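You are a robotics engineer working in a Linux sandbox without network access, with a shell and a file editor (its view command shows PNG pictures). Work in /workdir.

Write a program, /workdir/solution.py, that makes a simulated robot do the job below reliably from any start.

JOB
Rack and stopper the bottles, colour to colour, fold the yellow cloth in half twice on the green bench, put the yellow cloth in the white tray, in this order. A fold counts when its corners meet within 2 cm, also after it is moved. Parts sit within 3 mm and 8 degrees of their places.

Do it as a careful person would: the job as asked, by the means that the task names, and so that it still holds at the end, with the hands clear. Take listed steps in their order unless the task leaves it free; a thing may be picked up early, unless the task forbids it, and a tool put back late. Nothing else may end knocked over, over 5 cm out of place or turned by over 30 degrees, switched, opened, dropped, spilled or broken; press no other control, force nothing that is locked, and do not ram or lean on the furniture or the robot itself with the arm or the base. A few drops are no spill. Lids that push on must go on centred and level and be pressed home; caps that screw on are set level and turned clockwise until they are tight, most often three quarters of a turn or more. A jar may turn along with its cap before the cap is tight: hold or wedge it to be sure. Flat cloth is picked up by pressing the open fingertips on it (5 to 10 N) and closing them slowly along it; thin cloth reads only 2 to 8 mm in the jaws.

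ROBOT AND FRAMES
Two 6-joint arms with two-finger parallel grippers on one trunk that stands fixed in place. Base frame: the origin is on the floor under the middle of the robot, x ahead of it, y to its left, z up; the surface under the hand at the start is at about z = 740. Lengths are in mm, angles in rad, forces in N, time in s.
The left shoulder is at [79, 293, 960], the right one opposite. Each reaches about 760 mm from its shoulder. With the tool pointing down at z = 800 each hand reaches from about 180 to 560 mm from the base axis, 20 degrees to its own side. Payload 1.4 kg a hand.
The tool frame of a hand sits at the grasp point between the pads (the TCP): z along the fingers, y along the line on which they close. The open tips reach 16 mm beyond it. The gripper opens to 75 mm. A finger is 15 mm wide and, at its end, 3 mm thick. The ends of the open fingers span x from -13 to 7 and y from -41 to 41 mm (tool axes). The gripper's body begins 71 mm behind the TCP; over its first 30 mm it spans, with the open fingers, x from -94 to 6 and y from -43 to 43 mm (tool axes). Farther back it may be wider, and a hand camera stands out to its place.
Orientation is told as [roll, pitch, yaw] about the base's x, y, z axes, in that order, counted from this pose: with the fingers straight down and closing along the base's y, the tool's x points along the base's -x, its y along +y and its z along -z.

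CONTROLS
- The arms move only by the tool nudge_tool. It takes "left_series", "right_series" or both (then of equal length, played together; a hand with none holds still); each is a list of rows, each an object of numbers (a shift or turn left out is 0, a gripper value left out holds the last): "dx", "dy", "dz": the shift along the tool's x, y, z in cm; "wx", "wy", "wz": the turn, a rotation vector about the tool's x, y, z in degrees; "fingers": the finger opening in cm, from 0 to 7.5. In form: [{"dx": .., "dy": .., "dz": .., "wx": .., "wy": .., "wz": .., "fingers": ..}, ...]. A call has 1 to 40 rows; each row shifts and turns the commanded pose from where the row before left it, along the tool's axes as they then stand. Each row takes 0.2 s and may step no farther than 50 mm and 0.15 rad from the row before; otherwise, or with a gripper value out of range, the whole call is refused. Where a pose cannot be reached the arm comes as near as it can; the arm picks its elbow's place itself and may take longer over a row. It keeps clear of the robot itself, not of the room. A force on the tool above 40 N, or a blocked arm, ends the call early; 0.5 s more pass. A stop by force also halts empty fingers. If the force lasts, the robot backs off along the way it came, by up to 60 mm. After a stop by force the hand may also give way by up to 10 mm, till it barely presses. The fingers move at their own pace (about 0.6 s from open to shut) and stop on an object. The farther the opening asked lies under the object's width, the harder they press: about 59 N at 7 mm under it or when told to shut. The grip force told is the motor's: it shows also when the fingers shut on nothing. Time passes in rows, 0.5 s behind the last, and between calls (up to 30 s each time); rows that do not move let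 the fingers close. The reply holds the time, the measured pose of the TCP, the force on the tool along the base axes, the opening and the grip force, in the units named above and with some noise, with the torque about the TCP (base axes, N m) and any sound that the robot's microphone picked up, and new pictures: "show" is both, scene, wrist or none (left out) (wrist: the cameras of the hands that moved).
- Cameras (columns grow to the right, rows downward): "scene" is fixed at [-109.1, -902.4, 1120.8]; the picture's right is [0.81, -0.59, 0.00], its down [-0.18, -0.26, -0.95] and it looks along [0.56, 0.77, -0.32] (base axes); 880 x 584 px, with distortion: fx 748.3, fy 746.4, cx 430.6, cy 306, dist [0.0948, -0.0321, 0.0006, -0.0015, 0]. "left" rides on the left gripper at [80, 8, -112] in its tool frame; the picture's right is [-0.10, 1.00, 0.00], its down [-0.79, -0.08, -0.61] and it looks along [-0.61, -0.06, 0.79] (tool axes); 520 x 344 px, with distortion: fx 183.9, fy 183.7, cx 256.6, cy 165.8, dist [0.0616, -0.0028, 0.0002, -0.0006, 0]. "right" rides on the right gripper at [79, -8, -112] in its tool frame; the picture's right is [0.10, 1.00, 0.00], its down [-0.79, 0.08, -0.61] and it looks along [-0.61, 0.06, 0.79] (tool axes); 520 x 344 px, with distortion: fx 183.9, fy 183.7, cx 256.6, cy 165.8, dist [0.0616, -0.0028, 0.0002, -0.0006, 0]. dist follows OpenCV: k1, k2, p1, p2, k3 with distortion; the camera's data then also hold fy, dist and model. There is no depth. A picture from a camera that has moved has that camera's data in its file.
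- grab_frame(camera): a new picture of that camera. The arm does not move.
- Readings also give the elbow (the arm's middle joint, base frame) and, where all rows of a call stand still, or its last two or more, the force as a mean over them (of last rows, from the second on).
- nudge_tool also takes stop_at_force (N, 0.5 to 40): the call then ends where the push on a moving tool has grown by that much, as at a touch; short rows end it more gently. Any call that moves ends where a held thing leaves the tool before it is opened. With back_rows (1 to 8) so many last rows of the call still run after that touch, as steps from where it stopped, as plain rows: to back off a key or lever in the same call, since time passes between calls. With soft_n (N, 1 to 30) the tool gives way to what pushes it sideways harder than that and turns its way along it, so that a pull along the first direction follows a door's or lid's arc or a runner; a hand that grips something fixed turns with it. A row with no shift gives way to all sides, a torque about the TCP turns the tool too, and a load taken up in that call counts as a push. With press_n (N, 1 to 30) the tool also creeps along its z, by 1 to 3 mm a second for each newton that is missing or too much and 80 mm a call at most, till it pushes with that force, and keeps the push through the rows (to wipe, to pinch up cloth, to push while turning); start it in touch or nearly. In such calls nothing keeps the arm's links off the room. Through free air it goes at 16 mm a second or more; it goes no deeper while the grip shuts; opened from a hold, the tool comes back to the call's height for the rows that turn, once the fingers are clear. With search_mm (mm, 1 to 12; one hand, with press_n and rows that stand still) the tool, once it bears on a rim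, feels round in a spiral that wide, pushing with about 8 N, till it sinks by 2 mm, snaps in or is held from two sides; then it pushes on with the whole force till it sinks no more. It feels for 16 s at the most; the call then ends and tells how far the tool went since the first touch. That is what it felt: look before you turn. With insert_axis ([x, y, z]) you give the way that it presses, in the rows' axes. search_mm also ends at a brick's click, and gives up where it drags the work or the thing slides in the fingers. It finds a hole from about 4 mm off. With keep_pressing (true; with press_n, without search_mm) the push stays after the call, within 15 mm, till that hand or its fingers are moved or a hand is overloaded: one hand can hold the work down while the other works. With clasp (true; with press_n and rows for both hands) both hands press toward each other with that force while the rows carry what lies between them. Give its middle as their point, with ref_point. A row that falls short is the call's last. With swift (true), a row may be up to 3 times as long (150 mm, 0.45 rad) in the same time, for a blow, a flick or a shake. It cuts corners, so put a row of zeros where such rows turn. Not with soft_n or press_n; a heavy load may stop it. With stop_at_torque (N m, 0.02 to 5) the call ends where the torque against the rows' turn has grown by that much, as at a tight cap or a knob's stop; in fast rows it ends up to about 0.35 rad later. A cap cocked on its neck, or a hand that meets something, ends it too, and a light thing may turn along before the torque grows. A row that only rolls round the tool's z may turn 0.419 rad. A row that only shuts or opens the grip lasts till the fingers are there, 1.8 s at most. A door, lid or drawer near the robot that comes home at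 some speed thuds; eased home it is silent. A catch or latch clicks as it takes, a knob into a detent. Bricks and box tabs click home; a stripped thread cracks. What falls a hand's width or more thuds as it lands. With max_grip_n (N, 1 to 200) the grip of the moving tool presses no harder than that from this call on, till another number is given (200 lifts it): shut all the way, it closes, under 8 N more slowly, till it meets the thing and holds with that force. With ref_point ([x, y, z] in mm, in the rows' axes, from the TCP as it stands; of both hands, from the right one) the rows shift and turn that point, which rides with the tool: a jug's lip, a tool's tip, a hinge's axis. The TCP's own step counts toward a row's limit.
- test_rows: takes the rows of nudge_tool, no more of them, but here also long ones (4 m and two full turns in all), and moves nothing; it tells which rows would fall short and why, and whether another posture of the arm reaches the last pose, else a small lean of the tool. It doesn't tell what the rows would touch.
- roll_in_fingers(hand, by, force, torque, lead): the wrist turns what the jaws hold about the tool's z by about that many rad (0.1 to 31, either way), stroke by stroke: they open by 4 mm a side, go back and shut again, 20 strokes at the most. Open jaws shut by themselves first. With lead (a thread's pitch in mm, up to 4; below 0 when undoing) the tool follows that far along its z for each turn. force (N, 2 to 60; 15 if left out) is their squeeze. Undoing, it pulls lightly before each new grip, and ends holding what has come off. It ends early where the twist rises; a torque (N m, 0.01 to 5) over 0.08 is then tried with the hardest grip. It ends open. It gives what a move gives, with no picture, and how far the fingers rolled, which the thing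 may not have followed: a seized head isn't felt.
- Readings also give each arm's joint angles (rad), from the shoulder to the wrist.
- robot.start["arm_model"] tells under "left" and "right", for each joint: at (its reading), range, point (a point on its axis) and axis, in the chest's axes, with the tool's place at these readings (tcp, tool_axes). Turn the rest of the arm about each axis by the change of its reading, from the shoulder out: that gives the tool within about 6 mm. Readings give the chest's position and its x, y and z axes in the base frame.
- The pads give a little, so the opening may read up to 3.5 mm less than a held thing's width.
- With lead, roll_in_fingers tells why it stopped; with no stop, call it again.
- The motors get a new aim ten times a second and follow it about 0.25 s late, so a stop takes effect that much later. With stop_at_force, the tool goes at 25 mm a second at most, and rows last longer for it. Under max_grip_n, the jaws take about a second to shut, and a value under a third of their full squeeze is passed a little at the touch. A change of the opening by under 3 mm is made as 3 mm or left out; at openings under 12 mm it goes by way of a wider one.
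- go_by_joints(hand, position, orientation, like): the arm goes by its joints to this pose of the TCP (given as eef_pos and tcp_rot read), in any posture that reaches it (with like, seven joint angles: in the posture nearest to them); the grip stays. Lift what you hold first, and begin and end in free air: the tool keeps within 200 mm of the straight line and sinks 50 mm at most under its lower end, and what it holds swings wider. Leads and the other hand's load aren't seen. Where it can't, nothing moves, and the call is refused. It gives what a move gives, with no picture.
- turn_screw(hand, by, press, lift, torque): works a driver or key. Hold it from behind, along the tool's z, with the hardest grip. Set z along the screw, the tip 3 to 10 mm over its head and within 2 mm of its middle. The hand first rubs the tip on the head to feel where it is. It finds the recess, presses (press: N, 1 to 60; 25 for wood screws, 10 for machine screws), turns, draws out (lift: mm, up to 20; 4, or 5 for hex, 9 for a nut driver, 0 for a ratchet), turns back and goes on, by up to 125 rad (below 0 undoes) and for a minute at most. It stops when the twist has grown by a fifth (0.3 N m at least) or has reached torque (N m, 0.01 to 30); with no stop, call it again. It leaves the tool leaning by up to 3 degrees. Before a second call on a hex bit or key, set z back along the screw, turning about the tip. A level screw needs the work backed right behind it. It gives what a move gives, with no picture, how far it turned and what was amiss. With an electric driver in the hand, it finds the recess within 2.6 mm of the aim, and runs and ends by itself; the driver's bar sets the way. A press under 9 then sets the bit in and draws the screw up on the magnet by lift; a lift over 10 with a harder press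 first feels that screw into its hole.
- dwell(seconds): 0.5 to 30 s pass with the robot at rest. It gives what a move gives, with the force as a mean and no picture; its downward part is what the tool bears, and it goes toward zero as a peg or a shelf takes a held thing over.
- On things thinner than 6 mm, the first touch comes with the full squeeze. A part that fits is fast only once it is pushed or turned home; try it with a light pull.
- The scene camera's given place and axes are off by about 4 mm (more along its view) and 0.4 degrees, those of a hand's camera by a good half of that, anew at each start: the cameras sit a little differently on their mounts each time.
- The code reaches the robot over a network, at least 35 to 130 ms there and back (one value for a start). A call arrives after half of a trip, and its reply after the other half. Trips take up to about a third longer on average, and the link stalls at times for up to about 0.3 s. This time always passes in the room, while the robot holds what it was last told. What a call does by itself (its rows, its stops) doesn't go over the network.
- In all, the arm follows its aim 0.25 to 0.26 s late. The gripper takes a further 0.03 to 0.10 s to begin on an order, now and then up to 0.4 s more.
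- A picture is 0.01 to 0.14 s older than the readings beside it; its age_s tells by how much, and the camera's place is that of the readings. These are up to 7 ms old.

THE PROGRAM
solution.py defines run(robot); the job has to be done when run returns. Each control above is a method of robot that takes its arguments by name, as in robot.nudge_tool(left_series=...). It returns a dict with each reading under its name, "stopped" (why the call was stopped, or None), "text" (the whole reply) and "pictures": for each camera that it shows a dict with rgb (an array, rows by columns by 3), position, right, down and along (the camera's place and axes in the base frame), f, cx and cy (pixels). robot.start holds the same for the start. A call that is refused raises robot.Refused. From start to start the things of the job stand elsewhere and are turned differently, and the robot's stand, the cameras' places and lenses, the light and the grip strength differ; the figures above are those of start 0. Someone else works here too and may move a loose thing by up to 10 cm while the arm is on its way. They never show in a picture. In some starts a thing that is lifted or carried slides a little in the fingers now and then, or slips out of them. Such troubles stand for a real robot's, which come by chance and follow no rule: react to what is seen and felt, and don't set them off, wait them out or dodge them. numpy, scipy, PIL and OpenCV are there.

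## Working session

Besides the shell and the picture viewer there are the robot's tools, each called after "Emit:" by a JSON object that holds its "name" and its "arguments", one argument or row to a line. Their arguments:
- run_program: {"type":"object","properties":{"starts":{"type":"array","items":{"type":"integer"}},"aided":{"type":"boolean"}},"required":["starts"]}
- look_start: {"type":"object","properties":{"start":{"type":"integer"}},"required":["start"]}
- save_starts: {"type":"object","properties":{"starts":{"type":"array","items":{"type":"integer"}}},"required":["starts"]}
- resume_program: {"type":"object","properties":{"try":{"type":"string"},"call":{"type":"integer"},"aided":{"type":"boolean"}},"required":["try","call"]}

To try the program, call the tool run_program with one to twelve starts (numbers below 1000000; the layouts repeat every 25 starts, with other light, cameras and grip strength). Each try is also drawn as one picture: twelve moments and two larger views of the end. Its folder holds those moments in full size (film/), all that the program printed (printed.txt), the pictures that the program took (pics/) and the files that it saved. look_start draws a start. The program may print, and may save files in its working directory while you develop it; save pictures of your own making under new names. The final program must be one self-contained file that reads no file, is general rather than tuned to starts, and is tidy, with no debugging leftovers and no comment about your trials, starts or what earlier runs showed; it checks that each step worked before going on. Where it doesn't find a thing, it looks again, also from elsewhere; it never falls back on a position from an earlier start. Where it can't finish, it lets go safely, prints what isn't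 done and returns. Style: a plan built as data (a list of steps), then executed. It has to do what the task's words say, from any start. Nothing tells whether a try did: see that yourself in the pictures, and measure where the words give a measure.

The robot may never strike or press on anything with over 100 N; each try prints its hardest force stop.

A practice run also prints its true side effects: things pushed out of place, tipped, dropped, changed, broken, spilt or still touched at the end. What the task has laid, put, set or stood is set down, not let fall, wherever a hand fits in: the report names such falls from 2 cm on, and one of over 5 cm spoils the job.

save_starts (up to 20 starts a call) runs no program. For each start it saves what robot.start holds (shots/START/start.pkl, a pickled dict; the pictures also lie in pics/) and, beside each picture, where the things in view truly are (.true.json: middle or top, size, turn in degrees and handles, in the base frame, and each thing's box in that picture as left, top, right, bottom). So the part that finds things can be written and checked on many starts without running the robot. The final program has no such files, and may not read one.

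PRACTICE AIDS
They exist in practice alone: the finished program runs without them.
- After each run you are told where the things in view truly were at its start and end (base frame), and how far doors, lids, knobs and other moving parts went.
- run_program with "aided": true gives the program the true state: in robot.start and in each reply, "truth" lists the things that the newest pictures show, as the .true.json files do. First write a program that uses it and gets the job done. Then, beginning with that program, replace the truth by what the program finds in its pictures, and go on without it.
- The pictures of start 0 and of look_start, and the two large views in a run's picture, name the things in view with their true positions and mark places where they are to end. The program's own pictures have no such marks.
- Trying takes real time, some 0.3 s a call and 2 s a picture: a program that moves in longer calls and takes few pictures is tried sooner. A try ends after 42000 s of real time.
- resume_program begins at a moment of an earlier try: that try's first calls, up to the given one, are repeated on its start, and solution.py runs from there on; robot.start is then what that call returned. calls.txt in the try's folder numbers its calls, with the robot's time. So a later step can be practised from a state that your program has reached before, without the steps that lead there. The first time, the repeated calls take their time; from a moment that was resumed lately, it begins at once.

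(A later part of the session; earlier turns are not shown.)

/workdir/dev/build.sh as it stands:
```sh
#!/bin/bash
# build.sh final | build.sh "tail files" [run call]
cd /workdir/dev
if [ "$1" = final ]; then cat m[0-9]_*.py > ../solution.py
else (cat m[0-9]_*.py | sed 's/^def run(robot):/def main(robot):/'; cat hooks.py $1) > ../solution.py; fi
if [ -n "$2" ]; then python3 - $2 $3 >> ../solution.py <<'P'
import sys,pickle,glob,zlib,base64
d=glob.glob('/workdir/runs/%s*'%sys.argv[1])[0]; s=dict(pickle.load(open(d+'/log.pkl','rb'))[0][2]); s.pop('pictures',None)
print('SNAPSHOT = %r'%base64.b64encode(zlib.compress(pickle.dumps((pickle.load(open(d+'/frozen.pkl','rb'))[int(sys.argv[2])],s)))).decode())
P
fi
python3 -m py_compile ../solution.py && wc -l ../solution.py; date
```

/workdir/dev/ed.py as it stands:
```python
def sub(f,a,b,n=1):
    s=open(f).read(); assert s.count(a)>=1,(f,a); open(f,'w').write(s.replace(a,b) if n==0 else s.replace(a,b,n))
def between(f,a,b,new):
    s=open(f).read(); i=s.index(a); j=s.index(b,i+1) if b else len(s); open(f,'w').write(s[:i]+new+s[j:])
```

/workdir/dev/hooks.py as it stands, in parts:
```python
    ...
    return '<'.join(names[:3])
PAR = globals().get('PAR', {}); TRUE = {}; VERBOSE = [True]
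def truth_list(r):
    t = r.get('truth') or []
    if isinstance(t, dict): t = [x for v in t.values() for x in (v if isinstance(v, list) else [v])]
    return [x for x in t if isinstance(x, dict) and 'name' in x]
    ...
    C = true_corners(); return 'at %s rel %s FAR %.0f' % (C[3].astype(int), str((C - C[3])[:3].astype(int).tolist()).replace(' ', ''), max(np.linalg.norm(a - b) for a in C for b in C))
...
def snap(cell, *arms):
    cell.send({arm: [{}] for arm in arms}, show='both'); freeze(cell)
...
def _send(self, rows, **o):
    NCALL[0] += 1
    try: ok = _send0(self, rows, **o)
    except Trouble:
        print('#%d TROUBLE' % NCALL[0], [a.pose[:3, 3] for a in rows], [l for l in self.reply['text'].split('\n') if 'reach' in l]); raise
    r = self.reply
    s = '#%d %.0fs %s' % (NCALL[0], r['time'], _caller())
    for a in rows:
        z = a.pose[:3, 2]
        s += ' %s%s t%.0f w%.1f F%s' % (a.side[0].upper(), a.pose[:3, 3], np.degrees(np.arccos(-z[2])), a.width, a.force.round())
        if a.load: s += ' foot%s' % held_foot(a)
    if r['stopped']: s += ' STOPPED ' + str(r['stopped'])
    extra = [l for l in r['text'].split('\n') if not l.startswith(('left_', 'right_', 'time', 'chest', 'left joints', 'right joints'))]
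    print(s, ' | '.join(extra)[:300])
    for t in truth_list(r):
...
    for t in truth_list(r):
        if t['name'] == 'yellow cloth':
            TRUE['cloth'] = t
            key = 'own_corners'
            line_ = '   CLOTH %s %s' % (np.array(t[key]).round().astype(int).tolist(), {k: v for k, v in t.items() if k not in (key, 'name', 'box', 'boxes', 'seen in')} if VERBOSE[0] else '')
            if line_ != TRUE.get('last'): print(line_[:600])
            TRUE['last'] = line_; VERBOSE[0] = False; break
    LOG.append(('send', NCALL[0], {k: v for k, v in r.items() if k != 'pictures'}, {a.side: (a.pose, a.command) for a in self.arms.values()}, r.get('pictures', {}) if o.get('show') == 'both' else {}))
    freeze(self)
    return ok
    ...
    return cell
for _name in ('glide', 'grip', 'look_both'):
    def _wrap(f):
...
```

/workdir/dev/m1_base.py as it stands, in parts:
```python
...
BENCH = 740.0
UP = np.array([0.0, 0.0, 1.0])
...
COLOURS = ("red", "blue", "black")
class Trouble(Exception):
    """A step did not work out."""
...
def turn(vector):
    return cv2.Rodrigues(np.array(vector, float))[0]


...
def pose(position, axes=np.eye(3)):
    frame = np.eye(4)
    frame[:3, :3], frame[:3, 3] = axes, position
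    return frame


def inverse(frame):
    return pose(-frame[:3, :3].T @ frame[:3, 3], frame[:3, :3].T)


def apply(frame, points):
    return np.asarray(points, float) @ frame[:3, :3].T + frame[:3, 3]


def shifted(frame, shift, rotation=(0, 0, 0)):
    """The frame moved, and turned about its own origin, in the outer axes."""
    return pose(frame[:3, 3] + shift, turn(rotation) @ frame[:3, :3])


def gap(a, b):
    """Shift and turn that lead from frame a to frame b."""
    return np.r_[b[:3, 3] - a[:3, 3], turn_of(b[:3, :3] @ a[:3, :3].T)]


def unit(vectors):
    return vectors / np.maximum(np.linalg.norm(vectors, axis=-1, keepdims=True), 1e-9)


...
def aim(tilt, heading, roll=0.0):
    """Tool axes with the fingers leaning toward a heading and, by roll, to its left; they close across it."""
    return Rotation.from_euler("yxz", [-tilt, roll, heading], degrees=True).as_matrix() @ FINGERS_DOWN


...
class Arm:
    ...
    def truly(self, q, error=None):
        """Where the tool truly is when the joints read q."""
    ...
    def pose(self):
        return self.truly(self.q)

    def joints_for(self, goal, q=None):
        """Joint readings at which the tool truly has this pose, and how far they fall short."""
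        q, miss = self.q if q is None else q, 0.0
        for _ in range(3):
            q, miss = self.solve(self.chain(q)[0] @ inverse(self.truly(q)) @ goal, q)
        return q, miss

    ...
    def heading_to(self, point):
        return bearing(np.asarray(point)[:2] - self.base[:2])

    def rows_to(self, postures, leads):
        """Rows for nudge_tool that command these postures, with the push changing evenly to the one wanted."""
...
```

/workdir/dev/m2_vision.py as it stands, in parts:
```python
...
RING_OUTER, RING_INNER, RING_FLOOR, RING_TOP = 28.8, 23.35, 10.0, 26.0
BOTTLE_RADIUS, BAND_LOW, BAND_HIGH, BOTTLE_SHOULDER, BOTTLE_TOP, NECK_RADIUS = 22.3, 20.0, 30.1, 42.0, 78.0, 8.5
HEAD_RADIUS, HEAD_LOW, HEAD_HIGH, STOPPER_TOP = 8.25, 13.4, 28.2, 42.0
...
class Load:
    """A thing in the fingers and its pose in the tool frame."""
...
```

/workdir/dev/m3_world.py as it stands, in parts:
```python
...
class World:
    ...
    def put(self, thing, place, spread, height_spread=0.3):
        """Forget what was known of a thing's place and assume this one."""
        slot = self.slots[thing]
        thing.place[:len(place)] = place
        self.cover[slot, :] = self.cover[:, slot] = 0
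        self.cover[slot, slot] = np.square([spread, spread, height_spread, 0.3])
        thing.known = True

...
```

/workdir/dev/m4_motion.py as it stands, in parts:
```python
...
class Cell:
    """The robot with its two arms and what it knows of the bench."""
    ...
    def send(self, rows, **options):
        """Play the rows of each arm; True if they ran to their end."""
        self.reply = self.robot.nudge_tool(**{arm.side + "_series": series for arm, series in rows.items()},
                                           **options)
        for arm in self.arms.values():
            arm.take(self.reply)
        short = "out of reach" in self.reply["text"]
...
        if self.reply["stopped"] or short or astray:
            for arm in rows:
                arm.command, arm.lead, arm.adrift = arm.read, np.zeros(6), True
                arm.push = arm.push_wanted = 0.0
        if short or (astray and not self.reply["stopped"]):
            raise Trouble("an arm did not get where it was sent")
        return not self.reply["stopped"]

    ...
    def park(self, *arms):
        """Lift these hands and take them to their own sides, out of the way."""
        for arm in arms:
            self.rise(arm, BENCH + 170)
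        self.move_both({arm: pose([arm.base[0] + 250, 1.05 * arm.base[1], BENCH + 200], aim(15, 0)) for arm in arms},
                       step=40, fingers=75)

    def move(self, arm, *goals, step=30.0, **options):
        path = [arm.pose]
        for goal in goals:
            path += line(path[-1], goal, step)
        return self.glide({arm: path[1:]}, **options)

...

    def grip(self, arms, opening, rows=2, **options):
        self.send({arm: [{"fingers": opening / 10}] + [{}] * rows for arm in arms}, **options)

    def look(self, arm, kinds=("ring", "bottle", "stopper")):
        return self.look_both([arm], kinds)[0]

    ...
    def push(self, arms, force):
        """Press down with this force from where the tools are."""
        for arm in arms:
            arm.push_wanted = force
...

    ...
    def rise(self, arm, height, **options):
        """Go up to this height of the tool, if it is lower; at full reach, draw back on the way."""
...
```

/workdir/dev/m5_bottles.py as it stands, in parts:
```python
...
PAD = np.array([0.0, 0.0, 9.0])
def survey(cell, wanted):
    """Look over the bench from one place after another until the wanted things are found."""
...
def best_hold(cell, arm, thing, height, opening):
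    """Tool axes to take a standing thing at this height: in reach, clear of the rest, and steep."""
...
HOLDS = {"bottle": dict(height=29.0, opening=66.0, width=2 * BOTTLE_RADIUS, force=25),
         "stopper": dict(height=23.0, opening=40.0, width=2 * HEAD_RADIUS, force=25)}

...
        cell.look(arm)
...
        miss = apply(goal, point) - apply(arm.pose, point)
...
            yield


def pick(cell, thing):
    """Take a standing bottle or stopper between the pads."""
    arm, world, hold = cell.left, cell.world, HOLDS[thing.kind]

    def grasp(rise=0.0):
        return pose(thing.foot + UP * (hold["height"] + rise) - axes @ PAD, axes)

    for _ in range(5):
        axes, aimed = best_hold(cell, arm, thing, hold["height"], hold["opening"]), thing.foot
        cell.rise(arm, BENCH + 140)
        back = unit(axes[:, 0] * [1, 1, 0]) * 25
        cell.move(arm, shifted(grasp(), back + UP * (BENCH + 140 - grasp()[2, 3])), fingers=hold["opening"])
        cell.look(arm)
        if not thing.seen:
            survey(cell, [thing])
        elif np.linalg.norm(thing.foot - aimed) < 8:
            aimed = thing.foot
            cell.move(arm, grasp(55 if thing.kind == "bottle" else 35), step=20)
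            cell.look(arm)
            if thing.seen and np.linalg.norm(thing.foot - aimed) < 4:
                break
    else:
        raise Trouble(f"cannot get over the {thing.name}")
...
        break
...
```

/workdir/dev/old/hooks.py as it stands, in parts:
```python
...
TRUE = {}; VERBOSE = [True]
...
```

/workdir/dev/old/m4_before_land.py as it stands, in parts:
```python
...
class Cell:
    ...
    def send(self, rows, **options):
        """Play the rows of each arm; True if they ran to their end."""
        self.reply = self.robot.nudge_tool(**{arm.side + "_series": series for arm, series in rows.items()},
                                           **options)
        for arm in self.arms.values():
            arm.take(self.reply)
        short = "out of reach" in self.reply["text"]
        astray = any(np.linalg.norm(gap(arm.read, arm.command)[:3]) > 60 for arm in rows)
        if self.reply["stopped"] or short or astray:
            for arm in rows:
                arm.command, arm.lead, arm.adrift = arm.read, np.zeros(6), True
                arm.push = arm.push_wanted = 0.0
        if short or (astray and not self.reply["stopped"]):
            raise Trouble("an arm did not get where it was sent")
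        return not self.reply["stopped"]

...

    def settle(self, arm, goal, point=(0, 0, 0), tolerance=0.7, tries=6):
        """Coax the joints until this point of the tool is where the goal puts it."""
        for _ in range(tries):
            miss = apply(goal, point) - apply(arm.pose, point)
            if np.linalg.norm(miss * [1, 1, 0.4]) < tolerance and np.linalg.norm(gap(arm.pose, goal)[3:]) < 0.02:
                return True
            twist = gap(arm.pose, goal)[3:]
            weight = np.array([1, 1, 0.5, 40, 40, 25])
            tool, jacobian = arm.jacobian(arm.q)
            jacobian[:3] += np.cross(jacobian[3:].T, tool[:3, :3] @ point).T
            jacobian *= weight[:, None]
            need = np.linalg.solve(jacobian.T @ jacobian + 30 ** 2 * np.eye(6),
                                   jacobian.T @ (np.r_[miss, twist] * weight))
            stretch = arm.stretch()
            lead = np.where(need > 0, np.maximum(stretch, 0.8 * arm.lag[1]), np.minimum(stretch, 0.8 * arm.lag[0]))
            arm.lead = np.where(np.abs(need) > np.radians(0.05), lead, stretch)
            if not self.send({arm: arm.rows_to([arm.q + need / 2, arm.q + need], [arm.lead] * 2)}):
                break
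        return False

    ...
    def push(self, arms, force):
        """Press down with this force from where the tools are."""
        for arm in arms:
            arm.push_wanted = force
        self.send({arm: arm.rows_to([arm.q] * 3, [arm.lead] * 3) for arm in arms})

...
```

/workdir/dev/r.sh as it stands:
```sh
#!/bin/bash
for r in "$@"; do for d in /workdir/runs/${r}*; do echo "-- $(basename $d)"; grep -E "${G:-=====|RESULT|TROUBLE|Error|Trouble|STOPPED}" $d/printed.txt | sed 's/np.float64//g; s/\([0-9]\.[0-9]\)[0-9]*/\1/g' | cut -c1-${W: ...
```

View /workdir/pics/a.png

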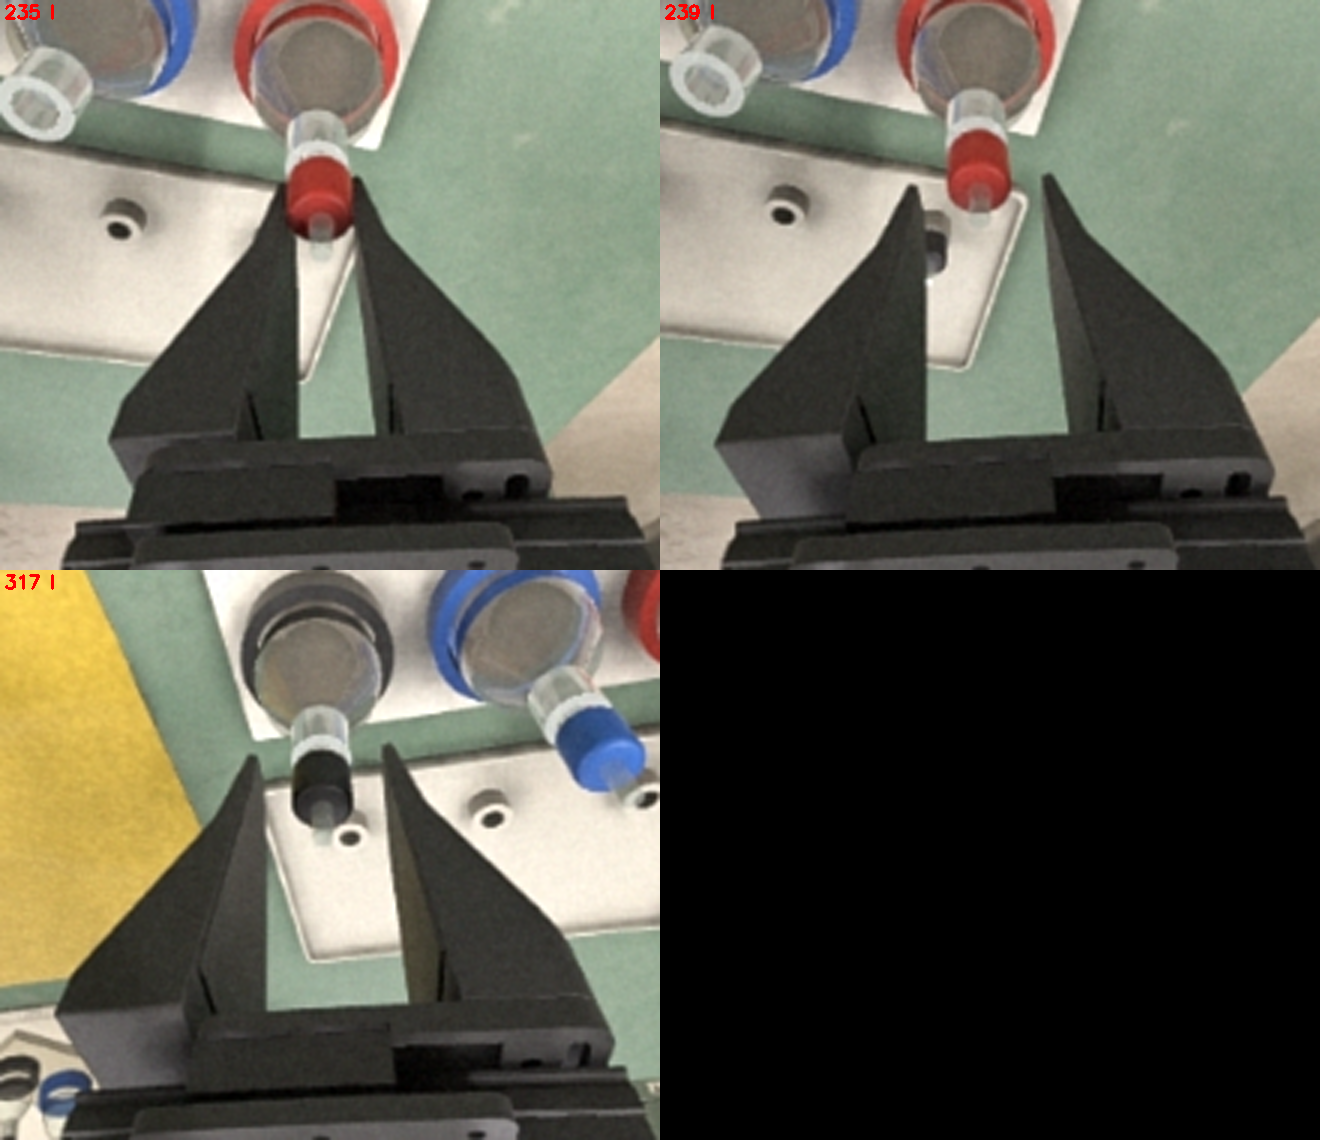

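```bash
cd /workdir/dev; cp m4_motion.py old/m4_before_land.py; cp m5_bottles.py old/m5_before_land.py; python3 - <<'E'
from ed import *
between('m4_motion.py','    def settle(','    def grip(','''    def land(self, arm, goal, lift):
        """Come down on a pose by the same way every time, so that the joints trail alike."""
        aside = 5 * np.cross(UP, unit((goal[:3, 3] - arm.base) * [1, 1, 0]))
        return self.move(arm, shifted(goal, UP * lift + aside), shifted(goal, UP * lift * 0.6), goal, step=9, free=False)

''')
between('m5_bottles.py','def pick(',None,'''def home_in(cell, arm, goal_for, point, tolerance, lift=18.0):
    """Land on a goal and look, aiming off by the last miss each time; yields whenever the point is close."""
    aimed = goal_for()
    for attempt in range(14):
        posture = arm.joints_for(aimed)[0]
        cell.land(arm, aimed, lift)
        cell.look(arm)
        goal = goal_for()
        miss = apply(goal, point) - apply(arm.pose, point)
        print("RESULT miss", attempt, miss.round(1), rel(arm))
        aimed = apply(arm.truly(posture), point) + (0.9 if attempt < 1 else 0.6) * miss
        aimed = shifted(goal, aimed - apply(goal, point))
        if np.linalg.norm(miss * [1, 1, 0.3]) < tolerance * (1 + 0.1 * attempt):
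            yield


def pick(cell, thing):
    """Take a standing bottle or stopper between the pads."""
    arm, world, hold = cell.left, cell.world, HOLDS[thing.kind]

    def grasp(rise=0.0):
        return pose(thing.foot + UP * (hold["height"] + rise) - axes @ PAD, axes)

    for _ in range(5):
        axes, aimed = best_hold(cell, arm, thing, hold["height"], hold["opening"]), thing.foot
        cell.rise(arm, BENCH + 140)
        back = unit(axes[:, 0] * [1, 1, 0]) * 25
        cell.move(arm, shifted(grasp(), back + UP * (BENCH + 140 - grasp()[2, 3])), fingers=hold["opening"])
        cell.look(arm)
        if not thing.seen:
            survey(cell, [thing])
        elif np.linalg.norm(thing.foot - aimed) < 8:
            aimed = thing.foot
            cell.move(arm, grasp(55 if thing.kind == "bottle" else 35), step=20)
            cell.look(arm)
            if thing.seen and np.linalg.norm(thing.foot - aimed) < 4:
                break
    else:
        raise Trouble(f"cannot get over the {thing.name}")
    for _ in home_in(cell, arm, grasp, PAD, 1.8):
        break
    cell.grip([arm], 0, rows=5, max_grip_n=hold["force"])
    if abs(arm.width - hold["width"] + 1) > 4:
        raise Trouble(f"the fingers read {arm.width:.0f} mm on the {thing.name}")
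    frame = inverse(arm.pose) @ thing.frame
    frame[1, 3] -= apply(frame, UP * hold["height"])[1]
    arm.load, thing.held = Load(thing, frame), True
    cell.look(arm)


def holding(arm):
    return arm.load is not None and abs(arm.width - HOLDS[arm.load.thing.kind]["width"] + 1) < 4


def upright_at(arm, foot, heading):
    """The tool's pose that puts the held thing upright with its foot here."""
    axis = arm.load.frame[:3, 2]
    axes = aim(np.degrees(np.arctan2(-axis[0], -axis[2])), heading)
    axes = turn(np.cross(axes @ axis, UP)) @ axes
    return pose(foot - axes @ arm.load.frame[:3, 3], axes)


def held_foot(arm):
    return apply(arm.pose, arm.load.frame[:3, 3])


def mouth_of(seat):
    return seat.foot + UP * (RING_TOP if seat.kind == "ring" else BOTTLE_TOP)


def seat(cell, thing, place):
    """Carry the held thing to its ring or bottle and lower it in."""
    arm = cell.left
    depth = RING_TOP - RING_FLOOR if thing.kind == "bottle" else HEAD_LOW
    heading = arm.heading_to(place.foot)
    carry = BENCH + (50 if thing.kind == "bottle" else 112)

    def over(height):
        if not holding(arm):
            raise Trouble(f"the {thing.name} slipped out")
        return upright_at(arm, mouth_of(place) + UP * height, heading)

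    def sunk():
        return mouth_of(place)[2] - held_foot(arm)[2]

    cell.move(arm, shifted(arm.pose, UP * 16), step=6)
    cell.move(arm, shifted(arm.pose, UP * (carry - held_foot(arm)[2])), step=20)
    above = over(carry - mouth_of(place)[2])
    cell.move(arm, shifted(above, unit((thing.foot - place.foot) * [1, 0, 0]) * 55), above, step=22)
    cell.look(arm)
    for _ in home_in(cell, arm, lambda: over(3), arm.load.frame[:3, 3], 0.9):
        cell.move(arm, shifted(arm.pose, UP * (sunk() - 11)), step=3, free=False)
        cell.look(arm)
        print("RESULT sunk", sunk(), (mouth_of(place) - held_foot(arm)).round(1), rel(arm), arm.force)
        if sunk() > 3.5:
            break
        cell.move(arm, shifted(arm.pose, UP * 8), step=4)
    else:
        raise Trouble(f"the {thing.name} does not go in")
    if thing.kind == "bottle":
        cell.move(arm, shifted(arm.pose, UP * (sunk() - depth - 3)), step=4, free=False)
    for force in (5,) if thing.kind == "bottle" else PAR.get("press", (5, 12, 19, 26)):
        cell.push([arm], force)
        cell.look(arm)
        print("RESULT push", force, sunk(), rel(arm), arm.force)
    if thing.kind == "stopper":
        cell.push([arm], 10)
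    cell.push([arm], 0)
    cell.grip([arm], HOLDS[thing.kind]["width"] + 16, rows=3)
    foot = held_foot(arm)
    arm.load, thing.held, thing.seat, place.guest = None, False, place, thing
    cell.world.put(thing, np.r_[place.foot[:2], foot[2] if thing.kind == "stopper" else mouth_of(place)[2] - depth], 1.0,
                   2.0 if thing.kind == "stopper" else 0.3)
    cell.move(arm, shifted(arm.pose, UP * 10), step=5)
    cell.look(arm)
    print("RESULT released", thing.seen, thing.foot - place.foot, rel(arm, thing))
    cell.rise(arm, BENCH + 150, step=20)
''')
sub('m4_motion.py','''astray = any(np.linalg.norm(gap(arm.read, arm.command)[:3]) > 60 for arm in rows)''','''astray = any(np.linalg.norm(gap(arm.read, arm.command)[:3]) > 60 + 3 * arm.push for arm in rows)''')
sub('m4_motion.py','''        self.send({arm: arm.rows_to([arm.q] * 3, [arm.lead] * 3) for arm in arms})''','''        count = 3 + int(max(abs(force - arm.push) for arm in arms) / 4)
        self.send({arm: arm.rows_to([arm.q] * count, [arm.lead] * count) for arm in arms})''')
sub('hooks.py',"('glide', 'grip', 'look_both', 'settle')","('glide', 'grip', 'look_both')")
sub('hooks.py',"def snap(","""def rel(arm, thing=None):
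    thing = thing or (arm.load and arm.load.thing)
    if not thing or 'bottle rack' not in TRUE: return ''
    t = TRUE.get(thing.colour + (' density bottle' if thing.kind == 'bottle' else ' stopper'))
    if t is None: return ''
    if thing.kind == 'bottle':
        r = TRUE['bottle rack']; a = np.radians(r['yaw'] + 90); k = ['black', 'blue', 'red'].index(thing.colour) - 1
        to = np.array(r['centre']) + turn([0, 0, a]) @ [5, 72 * k, 13]
    else: to = np.array(TRUE[thing.colour + ' density bottle']['centre']) + [0, 0, 39]
    return 'TRUE %s tilt %s' % (to - np.r_[t['centre'][:2], t['foot_top_z'][0]], t.get('tilt'))
def snap(""")
sub('hooks.py',"    for t in truth_list(r):\n        if t['name'] == 'yellow cloth':","""    for t in truth_list(r):
        old = TRUE.get(t['name']); TRUE[t['name']] = t
        if old and 'centre' in t and t['name'] != 'yellow cloth' and not any(a.load and a.load.thing.name == t['name'].replace('density ', '') for a in self.arms.values()):
            if np.linalg.norm(np.subtract(t['centre'], old['centre'])) > 2.5: print('   MOVED', t['name'], old['centre'], t['centre'], t.get('yaw'), t.get('tilt'))
    for t in truth_list(r):
        if t['name'] == 'yellow cloth':""")
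sub('hooks.py',"TRUE = {};","PAR = globals().get('PAR', {}); TRUE = {};")
E
cat > e3.py <<'E'
def main(robot):
    cell = Cell(robot); W = cell.world
    cell.park(cell.left, cell.right)
    survey(cell, [t for t in W.things.values() if t.kind != 'tray'])
    for kind, to in (('bottle', 'ring'), ('stopper', 'bottle')):
        for c in COLOURS:
            print('=====', c, kind, W[c + ' ' + kind].place, W[c + ' ' + to].place)
            pick(cell, W[c + ' ' + kind]); seat(cell, W[c + ' ' + kind], W[c + ' ' + to])
E
./build.sh e3.py
```

```text
1517 ../solution.py
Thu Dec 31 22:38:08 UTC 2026
```

Emit:
{"name": "run_program", "arguments": {
  "starts": [0,1,2,3,4,6],
  "aided": true
}}

```text
start 0: the program ran to its end; ended at 352 s after 216 calls; force stops 0; side effects: none; picture: runs/034_start0/film.png
truly, at the start (base frame, mm): bottle rack middle [440.0, 160.0, 753.0], turned -90.0 degrees; red density bottle middle [638.0, 95.0, 783.0], turned -90.0 degrees; red stopper middle [569.0, 167.0, 765.0], turned -90.0 degrees; blue density bottle middle [639.0, 239.0, 783.0], turned -90.0 degrees; blue stopper middle [568.0, 95.0, 765.0], turned -90.0 degrees; black density bottle middle [639.0, 167.0, 783.0], turned -90.0 degrees; black stopper middle [569.0, 239.0, 765.0], turned -90.0 degrees; yellow cloth middle [514.0, -160.0, 741.0], its own corners [[367.0, -326.0, 741.0], [664.0, -329.0, 742.0], [662.0, 10.0, 741.0], [364.0, 6.0, 746.0]], 100% lying open; green bench top [520.0, -160.0, 740.0], turned -90.0 degrees; cloth tray top [510.0, -490.0, 744.0], turned -90.0 degrees; bottle tray middle [609.0, 167.0, 748.0], turned -90.0 degrees; white tray middle [510.0, -490.0, 752.0], turned -90.0 degrees; density bottle leaflet middle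 [785.0, -198.0, 873.0], turned -95.0 degrees
truly, at the end (base frame, mm): bottle rack middle [441.0, 159.0, 753.0], turned -90.0 degrees; red density bottle middle [447.0, 231.0, 789.0], turned -125.0 degrees; red stopper middle [447.0, 231.0, 835.0], turned -87.0 degrees; blue density bottle middle [446.0, 159.0, 789.0], turned -71.0 degrees; blue stopper middle [447.0, 159.0, 835.0], turned -58.0 degrees; black density bottle middle [447.0, 87.0, 789.0], turned -107.0 degrees; black stopper middle [449.0, 85.0, 840.0], turned -92.0 degrees; yellow cloth middle [514.0, -160.0, 741.0], its own corners [[367.0, -326.0, 741.0], [664.0, -329.0, 742.0], [662.0, 10.0, 741.0], [364.0, 6.0, 746.0]], 100% lying open; green bench top [520.0, -160.0, 740.0], turned -90.0 degrees; cloth tray top [510.0, -490.0, 744.0], turned -90.0 degrees; bottle tray middle [594.0, 178.0, 748.0], turned -90.0 degrees; white tray middle [510.0, -490.0, 752.0], turned -90.0 degrees; density bottle leaflet middle [785.0, -198.0, 873.0], turned -95.0 degrees

start 1: the program ran to its end; ended at 188 s after 104 calls; force stops 0; side effects: bottle tray is still touched; picture: runs/034_start1/film.png
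truly, at the start (base frame, mm): bottle rack middle [440.0, 310.0, 753.0], turned -90.0 degrees; red density bottle middle [626.0, 237.0, 783.0], turned -90.0 degrees; red stopper middle [556.0, 309.0, 765.0], turned -90.0 degrees; blue density bottle middle [626.0, 381.0, 783.0], turned -90.0 degrees; blue stopper middle [556.0, 237.0, 765.0], turned -90.0 degrees; black density bottle middle [626.0, 309.0, 783.0], turned -90.0 degrees; black stopper middle [556.0, 381.0, 765.0], turned -90.0 degrees; yellow cloth middle [514.0, -10.0, 741.0], its own corners [[367.0, -176.0, 741.0], [664.0, -179.0, 742.0], [662.0, 160.0, 741.0], [364.0, 156.0, 746.0]], 100% lying open; green bench top [520.0, -10.0, 740.0], turned -90.0 degrees; cloth tray top [510.0, -340.0, 744.0], turned -90.0 degrees; white tray middle [510.0, -340.0, 752.0], turned -90.0 degrees
truly, at the end (base frame, mm): bottle rack middle [440.0, 310.0, 753.0], turned -90.0 degrees; red density bottle middle [444.0, 382.0, 789.0], turned -27.0 degrees; red stopper middle [556.0, 308.0, 774.0], turned -91.0 degrees; blue density bottle middle [445.0, 310.0, 789.0], turned -51.0 degrees; blue stopper middle [555.0, 237.0, 774.0], turned -90.0 degrees; black density bottle middle [445.0, 238.0, 789.0], turned -100.0 degrees; black stopper middle [556.0, 380.0, 774.0], turned -90.0 degrees; yellow cloth middle [514.0, -10.0, 741.0], its own corners [[367.0, -176.0, 741.0], [664.0, -179.0, 742.0], [662.0, 160.0, 741.0], [364.0, 156.0, 746.0]], 100% lying open; green bench top [520.0, -10.0, 740.0], turned -90.0 degrees; cloth tray top [510.0, -340.0, 744.0], turned -90.0 degrees; bottle tray middle [594.0, 308.0, 754.0], turned -90.0 degrees; white tray middle [510.0, -340.0, 752.0], turned -90.0 degrees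; density bottle leaflet middle [784.0, -37.0, 873.0], turned -91.0 degrees

start 2: the program ran to its end; ended at 421 s after 247 calls; force stops 0; side effects: black stopper is still touched; picture: runs/034_start2/film.png
truly, at the start (base frame, mm): bottle rack middle [440.0, 260.0, 753.0], turned -90.0 degrees; red density bottle middle [637.0, 177.0, 783.0], turned -90.0 degrees; red stopper middle [568.0, 249.0, 765.0], turned -90.0 degrees; blue density bottle middle [638.0, 321.0, 783.0], turned -90.0 degrees; blue stopper middle [567.0, 177.0, 765.0], turned -90.0 degrees; black density bottle middle [638.0, 249.0, 783.0], turned -90.0 degrees; black stopper middle [568.0, 321.0, 765.0], turned -90.0 degrees; yellow cloth middle [514.0, -60.0, 741.0], its own corners [[367.0, -226.0, 741.0], [664.0, -229.0, 742.0], [662.0, 110.0, 741.0], [364.0, 106.0, 746.0]], 100% lying open; green bench top [520.0, -60.0, 740.0], turned -90.0 degrees; cloth tray top [510.0, -390.0, 744.0], turned -90.0 degrees; white tray middle [510.0, -390.0, 752.0], turned -90.0 degrees
truly, at the end (base frame, mm): bottle rack middle [428.0, 255.0, 753.0], turned -84.0 degrees; red density bottle middle [425.0, 327.0, 789.0], turned -113.0 degrees; red stopper middle [491.0, 335.0, 785.0], turned -63.0 degrees; blue density bottle middle [421.0, 248.0, 793.0], turned -59.0 degrees; blue stopper middle [442.0, 293.0, 758.0], turned -87.0 degrees; black density bottle middle [441.0, 184.0, 789.0], turned -99.0 degrees; black stopper middle [444.0, 181.0, 856.0], turned -90.0 degrees; yellow cloth middle [514.0, -60.0, 741.0], its own corners [[367.0, -226.0, 741.0], [664.0, -229.0, 742.0], [662.0, 110.0, 741.0], [364.0, 106.0, 746.0]], 100% lying open; green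 bench top [520.0, -60.0, 740.0], turned -90.0 degrees; cloth tray top [510.0, -390.0, 744.0], turned -90.0 degrees; bottle tray middle [522.0, 348.0, 762.0], turned -68.0 degrees; white tray middle [510.0, -390.0, 752.0], turned -90.0 degrees; density bottle leaflet middle [793.0, -115.0, 873.0], turned -89.0 degrees

start 3: the program ran to its end; ended at 178 s after 100 calls; force stops 0; side effects: bottle tray is still touched; picture: runs/034_start3/film.png
truly, at the start (base frame, mm): bottle rack middle [440.0, 210.0, 753.0], turned -90.0 degrees; red density bottle middle [641.0, 131.0, 783.0], turned -86.0 degrees; red stopper middle [566.0, 198.0, 765.0], turned -86.0 degrees; blue density bottle middle [631.0, 275.0, 783.0], turned -86.0 degrees; blue stopper middle [571.0, 126.0, 765.0], turned -86.0 degrees; black density bottle middle [636.0, 203.0, 783.0], turned -86.0 degrees; black stopper middle [561.0, 270.0, 765.0], turned -86.0 degrees; yellow cloth middle [514.0, -110.0, 741.0], its own corners [[367.0, -276.0, 741.0], [664.0, -279.0, 742.0], [662.0, 60.0, 741.0], [364.0, 56.0, 746.0]], 100% lying open; green bench top [520.0, -110.0, 740.0], turned -90.0 degrees; cloth tray top [510.0, -440.0, 744.0], turned -90.0 degrees
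truly, at the end (base frame, mm): bottle rack middle [440.0, 210.0, 753.0], turned -90.0 degrees; red density bottle middle [445.0, 282.0, 789.0], turned -118.0 degrees; red stopper middle [535.0, 233.0, 765.0], turned -97.0 degrees; blue density bottle middle [444.0, 210.0, 789.0], turned -65.0 degrees; blue stopper middle [526.0, 161.0, 765.0], turned -97.0 degrees; black density bottle middle [444.0, 138.0, 789.0], turned -113.0 degrees; black stopper middle [544.0, 304.0, 765.0], turned -98.0 degrees; yellow cloth middle [514.0, -110.0, 741.0], its own corners [[367.0, -276.0, 741.0], [664.0, -279.0, 742.0], [662.0, 60.0, 741.0], [364.0, 56.0, 746.0]], 100% lying open; green bench top [520.0, -110.0, 740.0], turned -90.0 degrees; cloth tray top [510.0, -440.0, 744.0], turned -90.0 degrees; bottle tray middle [574.0, 227.0, 748.0], turned -97.0 degrees; white tray middle [510.0, -440.0, 752.0], turned -90.0 degrees; density bottle leaflet middle [805.0, -110.0, 873.0], turned -90.0 degrees

start 4: the program ran to its end; ended at 185 s after 108 calls; force stops 0; side effects: bottle tray is still touched; picture: runs/034_start4/film.png
truly, at the start (base frame, mm): bottle rack middle [440.0, 260.0, 753.0], turned -90.0 degrees; red density bottle middle [624.0, 176.0, 783.0], turned -89.0 degrees; red stopper middle [553.0, 247.0, 765.0], turned -89.0 degrees; blue density bottle middle [622.0, 320.0, 783.0], turned -89.0 degrees; blue stopper middle [554.0, 175.0, 765.0], turned -89.0 degrees; black density bottle middle [623.0, 248.0, 783.0], turned -89.0 degrees; black stopper middle [552.0, 319.0, 765.0], turned -89.0 degrees; yellow cloth middle [514.0, -60.0, 741.0], its own corners [[367.0, -226.0, 741.0], [664.0, -229.0, 742.0], [662.0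, 110.0, 741.0], [364.0, 106.0, 746.0]], 100% lying open; green bench top [520.0, -60.0, 740.0], turned -90.0 degrees; cloth tray top [510.0, -390.0, 744.0], turned -90.0 degrees
truly, at the end (base frame, mm): bottle rack middle [440.0, 260.0, 753.0], turned -90.0 degrees; red density bottle middle [445.0, 331.0, 789.0], turned -27.0 degrees; red stopper middle [552.0, 248.0, 774.0], turned -83.0 degrees; blue density bottle middle [445.0, 261.0, 789.0], turned -52.0 degrees; blue stopper middle [553.0, 176.0, 774.0], turned -89.0 degrees; black density bottle middle [444.0, 188.0, 789.0], turned -100.0 degrees; black stopper middle [551.0, 320.0, 774.0], turned -89.0 degrees; yellow cloth middle [514.0, -60.0, 741.0], its own corners [[367.0, -226.0, 741.0], [664.0, -229.0, 742.0], [662.0, 110.0, 741.0], [364.0, 106.0, 746.0]], 100% lying open; green bench top [520.0, -60.0, 740.0], turned -90.0 degrees; cloth tray top [510.0, -390.0, 744.0], turned -90.0 degrees; bottle tray middle [590.0, 248.0, 754.0], turned -89.0 degrees; white tray middle [510.0, -390.0, 752.0], turned -90.0 degrees; density bottle leaflet middle [788.0, -33.0, 873.0], turned -89.0 degrees

start 6: the program ran to its end; ended at 357 s after 217 calls; force stops 0; side effects: none; picture: runs/034_start6/film.png
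truly, at the start (base frame, mm): bottle rack middle [440.0, 310.0, 753.0], turned -90.0 degrees; red density bottle middle [626.0, 231.0, 783.0], turned -89.0 degrees; red stopper middle [555.0, 303.0, 765.0], turned -89.0 degrees; blue density bottle middle [624.0, 375.0, 783.0], turned -89.0 degrees; blue stopper middle [556.0, 231.0, 765.0], turned -89.0 degrees; black density bottle middle [625.0, 303.0, 783.0], turned -89.0 degrees; black stopper middle [554.0, 375.0, 765.0], turned -89.0 degrees; yellow cloth middle [514.0, -10.0, 741.0], its own corners [[367.0, -176.0, 741.0], [664.0, -179.0, 742.0], [662.0, 160.0, 741.0], [364.0, 156.0, 746.0]], 100% lying open; green bench top [520.0, -10.0, 740.0], turned -90.0 degrees; cloth tray top [510.0, -340.0, 744.0], turned -90.0 degrees; white tray middle [510.0, -340.0, 752.0], turned -90.0 degrees
truly, at the end (base frame, mm): bottle rack middle [439.0, 309.0, 753.0], turned -89.0 degrees; red density bottle middle [444.0, 381.0, 789.0], turned -23.0 degrees; red stopper middle [444.0, 380.0, 836.0], turned -79.0 degrees; blue density bottle middle [444.0, 310.0, 789.0], turned -49.0 degrees; blue stopper middle [444.0, 310.0, 836.0], turned -64.0 degrees; black density bottle middle [445.0, 237.0, 789.0], turned -99.0 degrees; black stopper middle [444.0, 237.0, 836.0], turned -48.0 degrees; yellow cloth middle [514.0, -10.0, 741.0], its own corners [[367.0, -176.0, 741.0], [664.0, -179.0, 742.0], [662.0, 160.0, 741.0], [364.0, 156.0, 746.0]], 100% lying open; green bench top [520.0, -10.0, 740.0], turned -90.0 degrees; cloth tray top [510.0, -340.0, 744.0], turned -90.0 degrees; bottle tray middle [585.0, 313.0, 748.0], turned -76.0 degrees; white tray middle [510.0, -340.0, 752.0], turned -90.0 degrees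; density bottle leaflet middle [794.0, 33.0, 873.0], turned -89.0 degrees
```

```bash
cd /workdir; G='=====|RESULT|TROUBLE|Error|Trouble|STOPPED|MOVED|SLID' W=130 dev/r.sh 034_start0
```

```text
-- 034_start0
===== red bottle [638.8  94.3 744.    0. ] [445.4 231.7 740.3   0. ]
RESULT miss 0 [-0.6 -3.8  1.6] 
RESULT miss 1 [ 3.6 -2.   5.1] 
RESULT miss 2 [-2.8  2.4 -4.9] 
RESULT miss 3 [-0.8 -0.8 -0.4] 
RESULT miss 0 [ 2.2 -1.   3.6] TRUE [ 2. -1.  1.] tilt 1
RESULT miss 1 [0.4 1.3 1.6] TRUE [1. 1. 0.] tilt 1
RESULT miss 2 [-0.4  0.5 -1.4] TRUE [ 0.  0. -3.] tilt 1
RESULT sunk 12.5 [ 0.1  0.4 12.5] TRUE [ 1.  0. 14.] tilt 1 [2.  1.  1.7]
RESULT push 5 13.1 TRUE [-1.  1. 14.] tilt 0 [-0.6  1.1  8.2]
RESULT released True [ 3.  -1.2  9.9] TRUE [-1.  1. 16.] tilt 0
===== blue bottle [636.6 236.7 743.7  -0. ] [440.4 160.  740.2  -0. ]
RESULT miss 0 [1.3 1.4 3.3] 
RESULT miss 1 [-0.6 -0.6 -1.9] 
RESULT miss 0 [ 1.9 -0.1  3.8] TRUE [2. 0. 1.] tilt 0
RESULT miss 1 [ 0.2 -0.7  0.4] TRUE [ 0. -1. -2.] tilt 1
RESULT sunk 14.4 [ 0.6 -0.3 14.5] TRUE [ 1.  0. 15.] tilt 0 [0.7 0.6 1.2]
RESULT push 5 15.6 TRUE [ 1.  0. 16.] tilt 0 [-0.9  1.1  9.5]
RESULT released True [-0.  -0.2 10. ] TRUE [ 1.  0. 16.] tilt 0
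===== black bottle [635.5 164.6 743.9  -0. ] [440.9  87.3 739.7   0. ]
RESULT miss 0 [-1.3 -4.   6. ] 
RESULT miss 1 [-1.   1.7 -3. ] 
RESULT miss 2 [ 1.  -0.3  1.7] 
RESULT miss 0 [ 1.6 -1.4  4.6] TRUE [ 1. -1.  3.] tilt 1
RESULT miss 1 [0.7 0.1 1. ] TRUE [ 0.  0. -1.] tilt 1
RESULT sunk 12.8 [ 1.2 -0.4 12.9] TRUE [ 1.  0. 15.] tilt 1 [-0.1  1.   3.2]
RESULT push 5 13.3 TRUE [ 1.  0. 15.] tilt 1 [ 0.1  1.2 10.7]
RESULT released True [ 0.  0. 10.] TRUE [ 1.  0. 16.] tilt 0
===== red stopper [565.  166.7 744.2  -0. ] [443.8 231.1 750.4  -0. ]
RESULT miss 0 [-0.8 -2.6  2. ] 
RESULT miss 1 [-2.   2.  -3.5] 
RESULT miss 2 [-0.7 -0.8  0.2] 
RESULT miss 0 [-0.2 -1.  -0.6] TRUE [ 0. -1. -3.] tilt 0
RESULT miss 1 [0.7 0.5 0.3] TRUE [ 1.  1. -2.] tilt 0
RESULT sunk -0.3 [ 0.9  0.7 -0.3] TRUE [1. 1. 0.] tilt 0 [2.3 0.  9. ]
RESULT miss 2 [-0.6  1.1  0.9] TRUE [ 0.  1. -2.] tilt 0
RESULT miss 3 [ 0.3 -0.1 -1.6] TRUE [ 1.  0. -4.] tilt 0
RESULT sunk 4.7 [-0.8  0.5  4.8] TRUE [0. 0. 6.] tilt 1 [ 0.5 -0.4  4.9]
RESULT push 5 7.0 TRUE [0. 0. 8.] tilt 1 [-0.2  0.5  4.8]
RESULT push 12 10.8 TRUE [ 0.  0. 12.] tilt 1 [-0.1  1.2 11.5]
   seen XXXXXX.XX.  corr [0.6 0.5 0.6] [ 0.  -0.1  0.1] load False SLID [ 5.3  0.3 29.2] ax [-1.7  0.2]
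RESULT push 19 12.4 TRUE [ 0.  0. 13.] tilt 2 [-0.6  0.2 20.6]
RESULT push 26 17.1 TRUE [ 0.  0. 13.] tilt 2 [-1.2  0.7 26.7]
RESULT released True [ 0.5 -0.1 64.6] TRUE [ 0.  0. 14.] tilt 2
===== blue stopper [563.4  95.2 744.1  -0. ] [441.7 159.4 750.4  -0. ]
RESULT miss 0 [-0.1 -1.  -1.6] 
RESULT miss 0 [-0.4 -0.5  0.8] TRUE [ 0.  0. -2.] tilt 1
RESULT sunk 3.7 [-5.5  1.4  3.8] TRUE [-2.  0.  5.] tilt 2 [0.1 0.9 4.8]
RESULT push 5 7.3 TRUE [-2.  0.  9.] tilt 2 [ 0.7 -0.6  7.2]
   seen XXXXXXX.X.  corr [ 0.7 -0.4  0.9] [ 0. -0.  0.] load False SLID [ 9.8  0.1 29.8] ax [-1.2  0.2]
RESULT push 12 13.4 TRUE [ 0.  0. 14.] tilt 1 [-3.1  1.4 13.5]
   seen XXXXXXX.X.  corr [0.6 0.2 0.9] [-0.  -0.1  0. ] load False SLID [ 9.8  0.1 29.8] ax [-2.   0.5]
RESULT push 19 14.2 TRUE [ 0.  0. 14.] tilt 0 [-3.8  2.  22. ]
RESULT push 26 20.8 TRUE [-1.  1. 14.] tilt 1 [-4.1  1.8 27.8]
RESULT released True [ 0.8 -0.3 64.2] TRUE [ 0.  0. 14.] tilt 0
===== black stopper [565.3 239.9 744.   -0. ] [441.4  87.1 749.9  -0. ]
RESULT miss 0 [-1.4 -0.9  0.2] 
   MOVED bottle tray [608.0, 169.0, 748.0] [604.0, 170.0, 753.0] -90.0 2
   MOVED bottle tray [604.0, 170.0, 753.0] [594.0, 178.0, 748.0] -90.0 0
RESULT miss 0 [ 1.1 -0.9 -0.3] TRUE [0. 0. 3.] tilt 16
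   seen .XX.XXXX..  corr [ 0.2  0.4 -0. ] [0.  0.1 0. ] load False SLID [ 4.9 -0.3 27.5] ax [ 0.2 -0.2]
RESULT miss 1 [-0.3 -0.8 -0.2] TRUE [-2.  0.  3.] tilt 16
RESULT sunk -1.1 [-2.9  0.9 -1.1] TRUE [-4.  2.  4.] tilt 16 [ 2.  -0.1  8. ]
RESULT miss 2 [ 0.4 -0.4  0.1] TRUE [-1.  0.  3.] tilt 17
   seen .XX.XXXX..  corr [ 0.2 -0.1  0.3] [-0.   0.1 -0. ] load False SLID [ 4.7 -0.2 27.5] ax [-0.1  0.3]
RESULT sunk -2.5 [-0.4 -0.1 -2.6] TRUE [-1.  0.  3.] tilt 16 [ 3.1 -1.2  9.5]
RESULT miss 3 [-0.6 -2.  -0.9] TRUE [-1. -1.  2.] tilt 17
   seen .XX.XX.X..  corr [ 0.1  0.1 -0.1] [-0.  0. -0.] load False SLID [ 4.7 -0.2 27.5] ax [-0.1  0.2]
RESULT miss 4 [-0.5  0.3  0.4] TRUE [-1.  2.  3.] tilt 17
RESULT sunk 4.6 [-3.   1.7  4.6] TRUE [-3.  2. 10.] tilt 16 [ 0.4 -0.7  4.3]
RESULT push 5 5.3 TRUE [-4.  2. 10.] tilt 16 [-0.2  0.4  7.2]
   seen .XX.XX.X..  corr [ 0.8 -0.2  0.8] [-0.  -0.1 -0. ] load False SLID [ 4.6 -0.1 27.6] ax [-1.4  0.9]
RESULT push 12 5.9 TRUE [-4.  2. 11.] tilt 15 [-3.5  2.9 13.5]
   seen .XX.XX.X..  corr [0.3 0.  0.6] [-0.  -0.1 -0. ] load False SLID [ 4.6 -0.1 27.6] ax [-1.9  1.2]
RESULT push 19 6.4 TRUE [-3.  3. 11.] tilt 14 [-2.4  1.4 20.7]
   seen .XX.......  corr [-0.3 -0.8 -0.4] [-0.1 -0.   0. ] load False SLID [ 4.6 -0.1 27.6] ax [-1.3  0.9]
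RESULT push 26 15.0 TRUE [-3.  2. 11.] tilt 13 [-2.8  1.9 25.5]
RESULT released True [ 1.6 -0.6 70.7] TRUE [-2.  2. 11.] tilt 10
```

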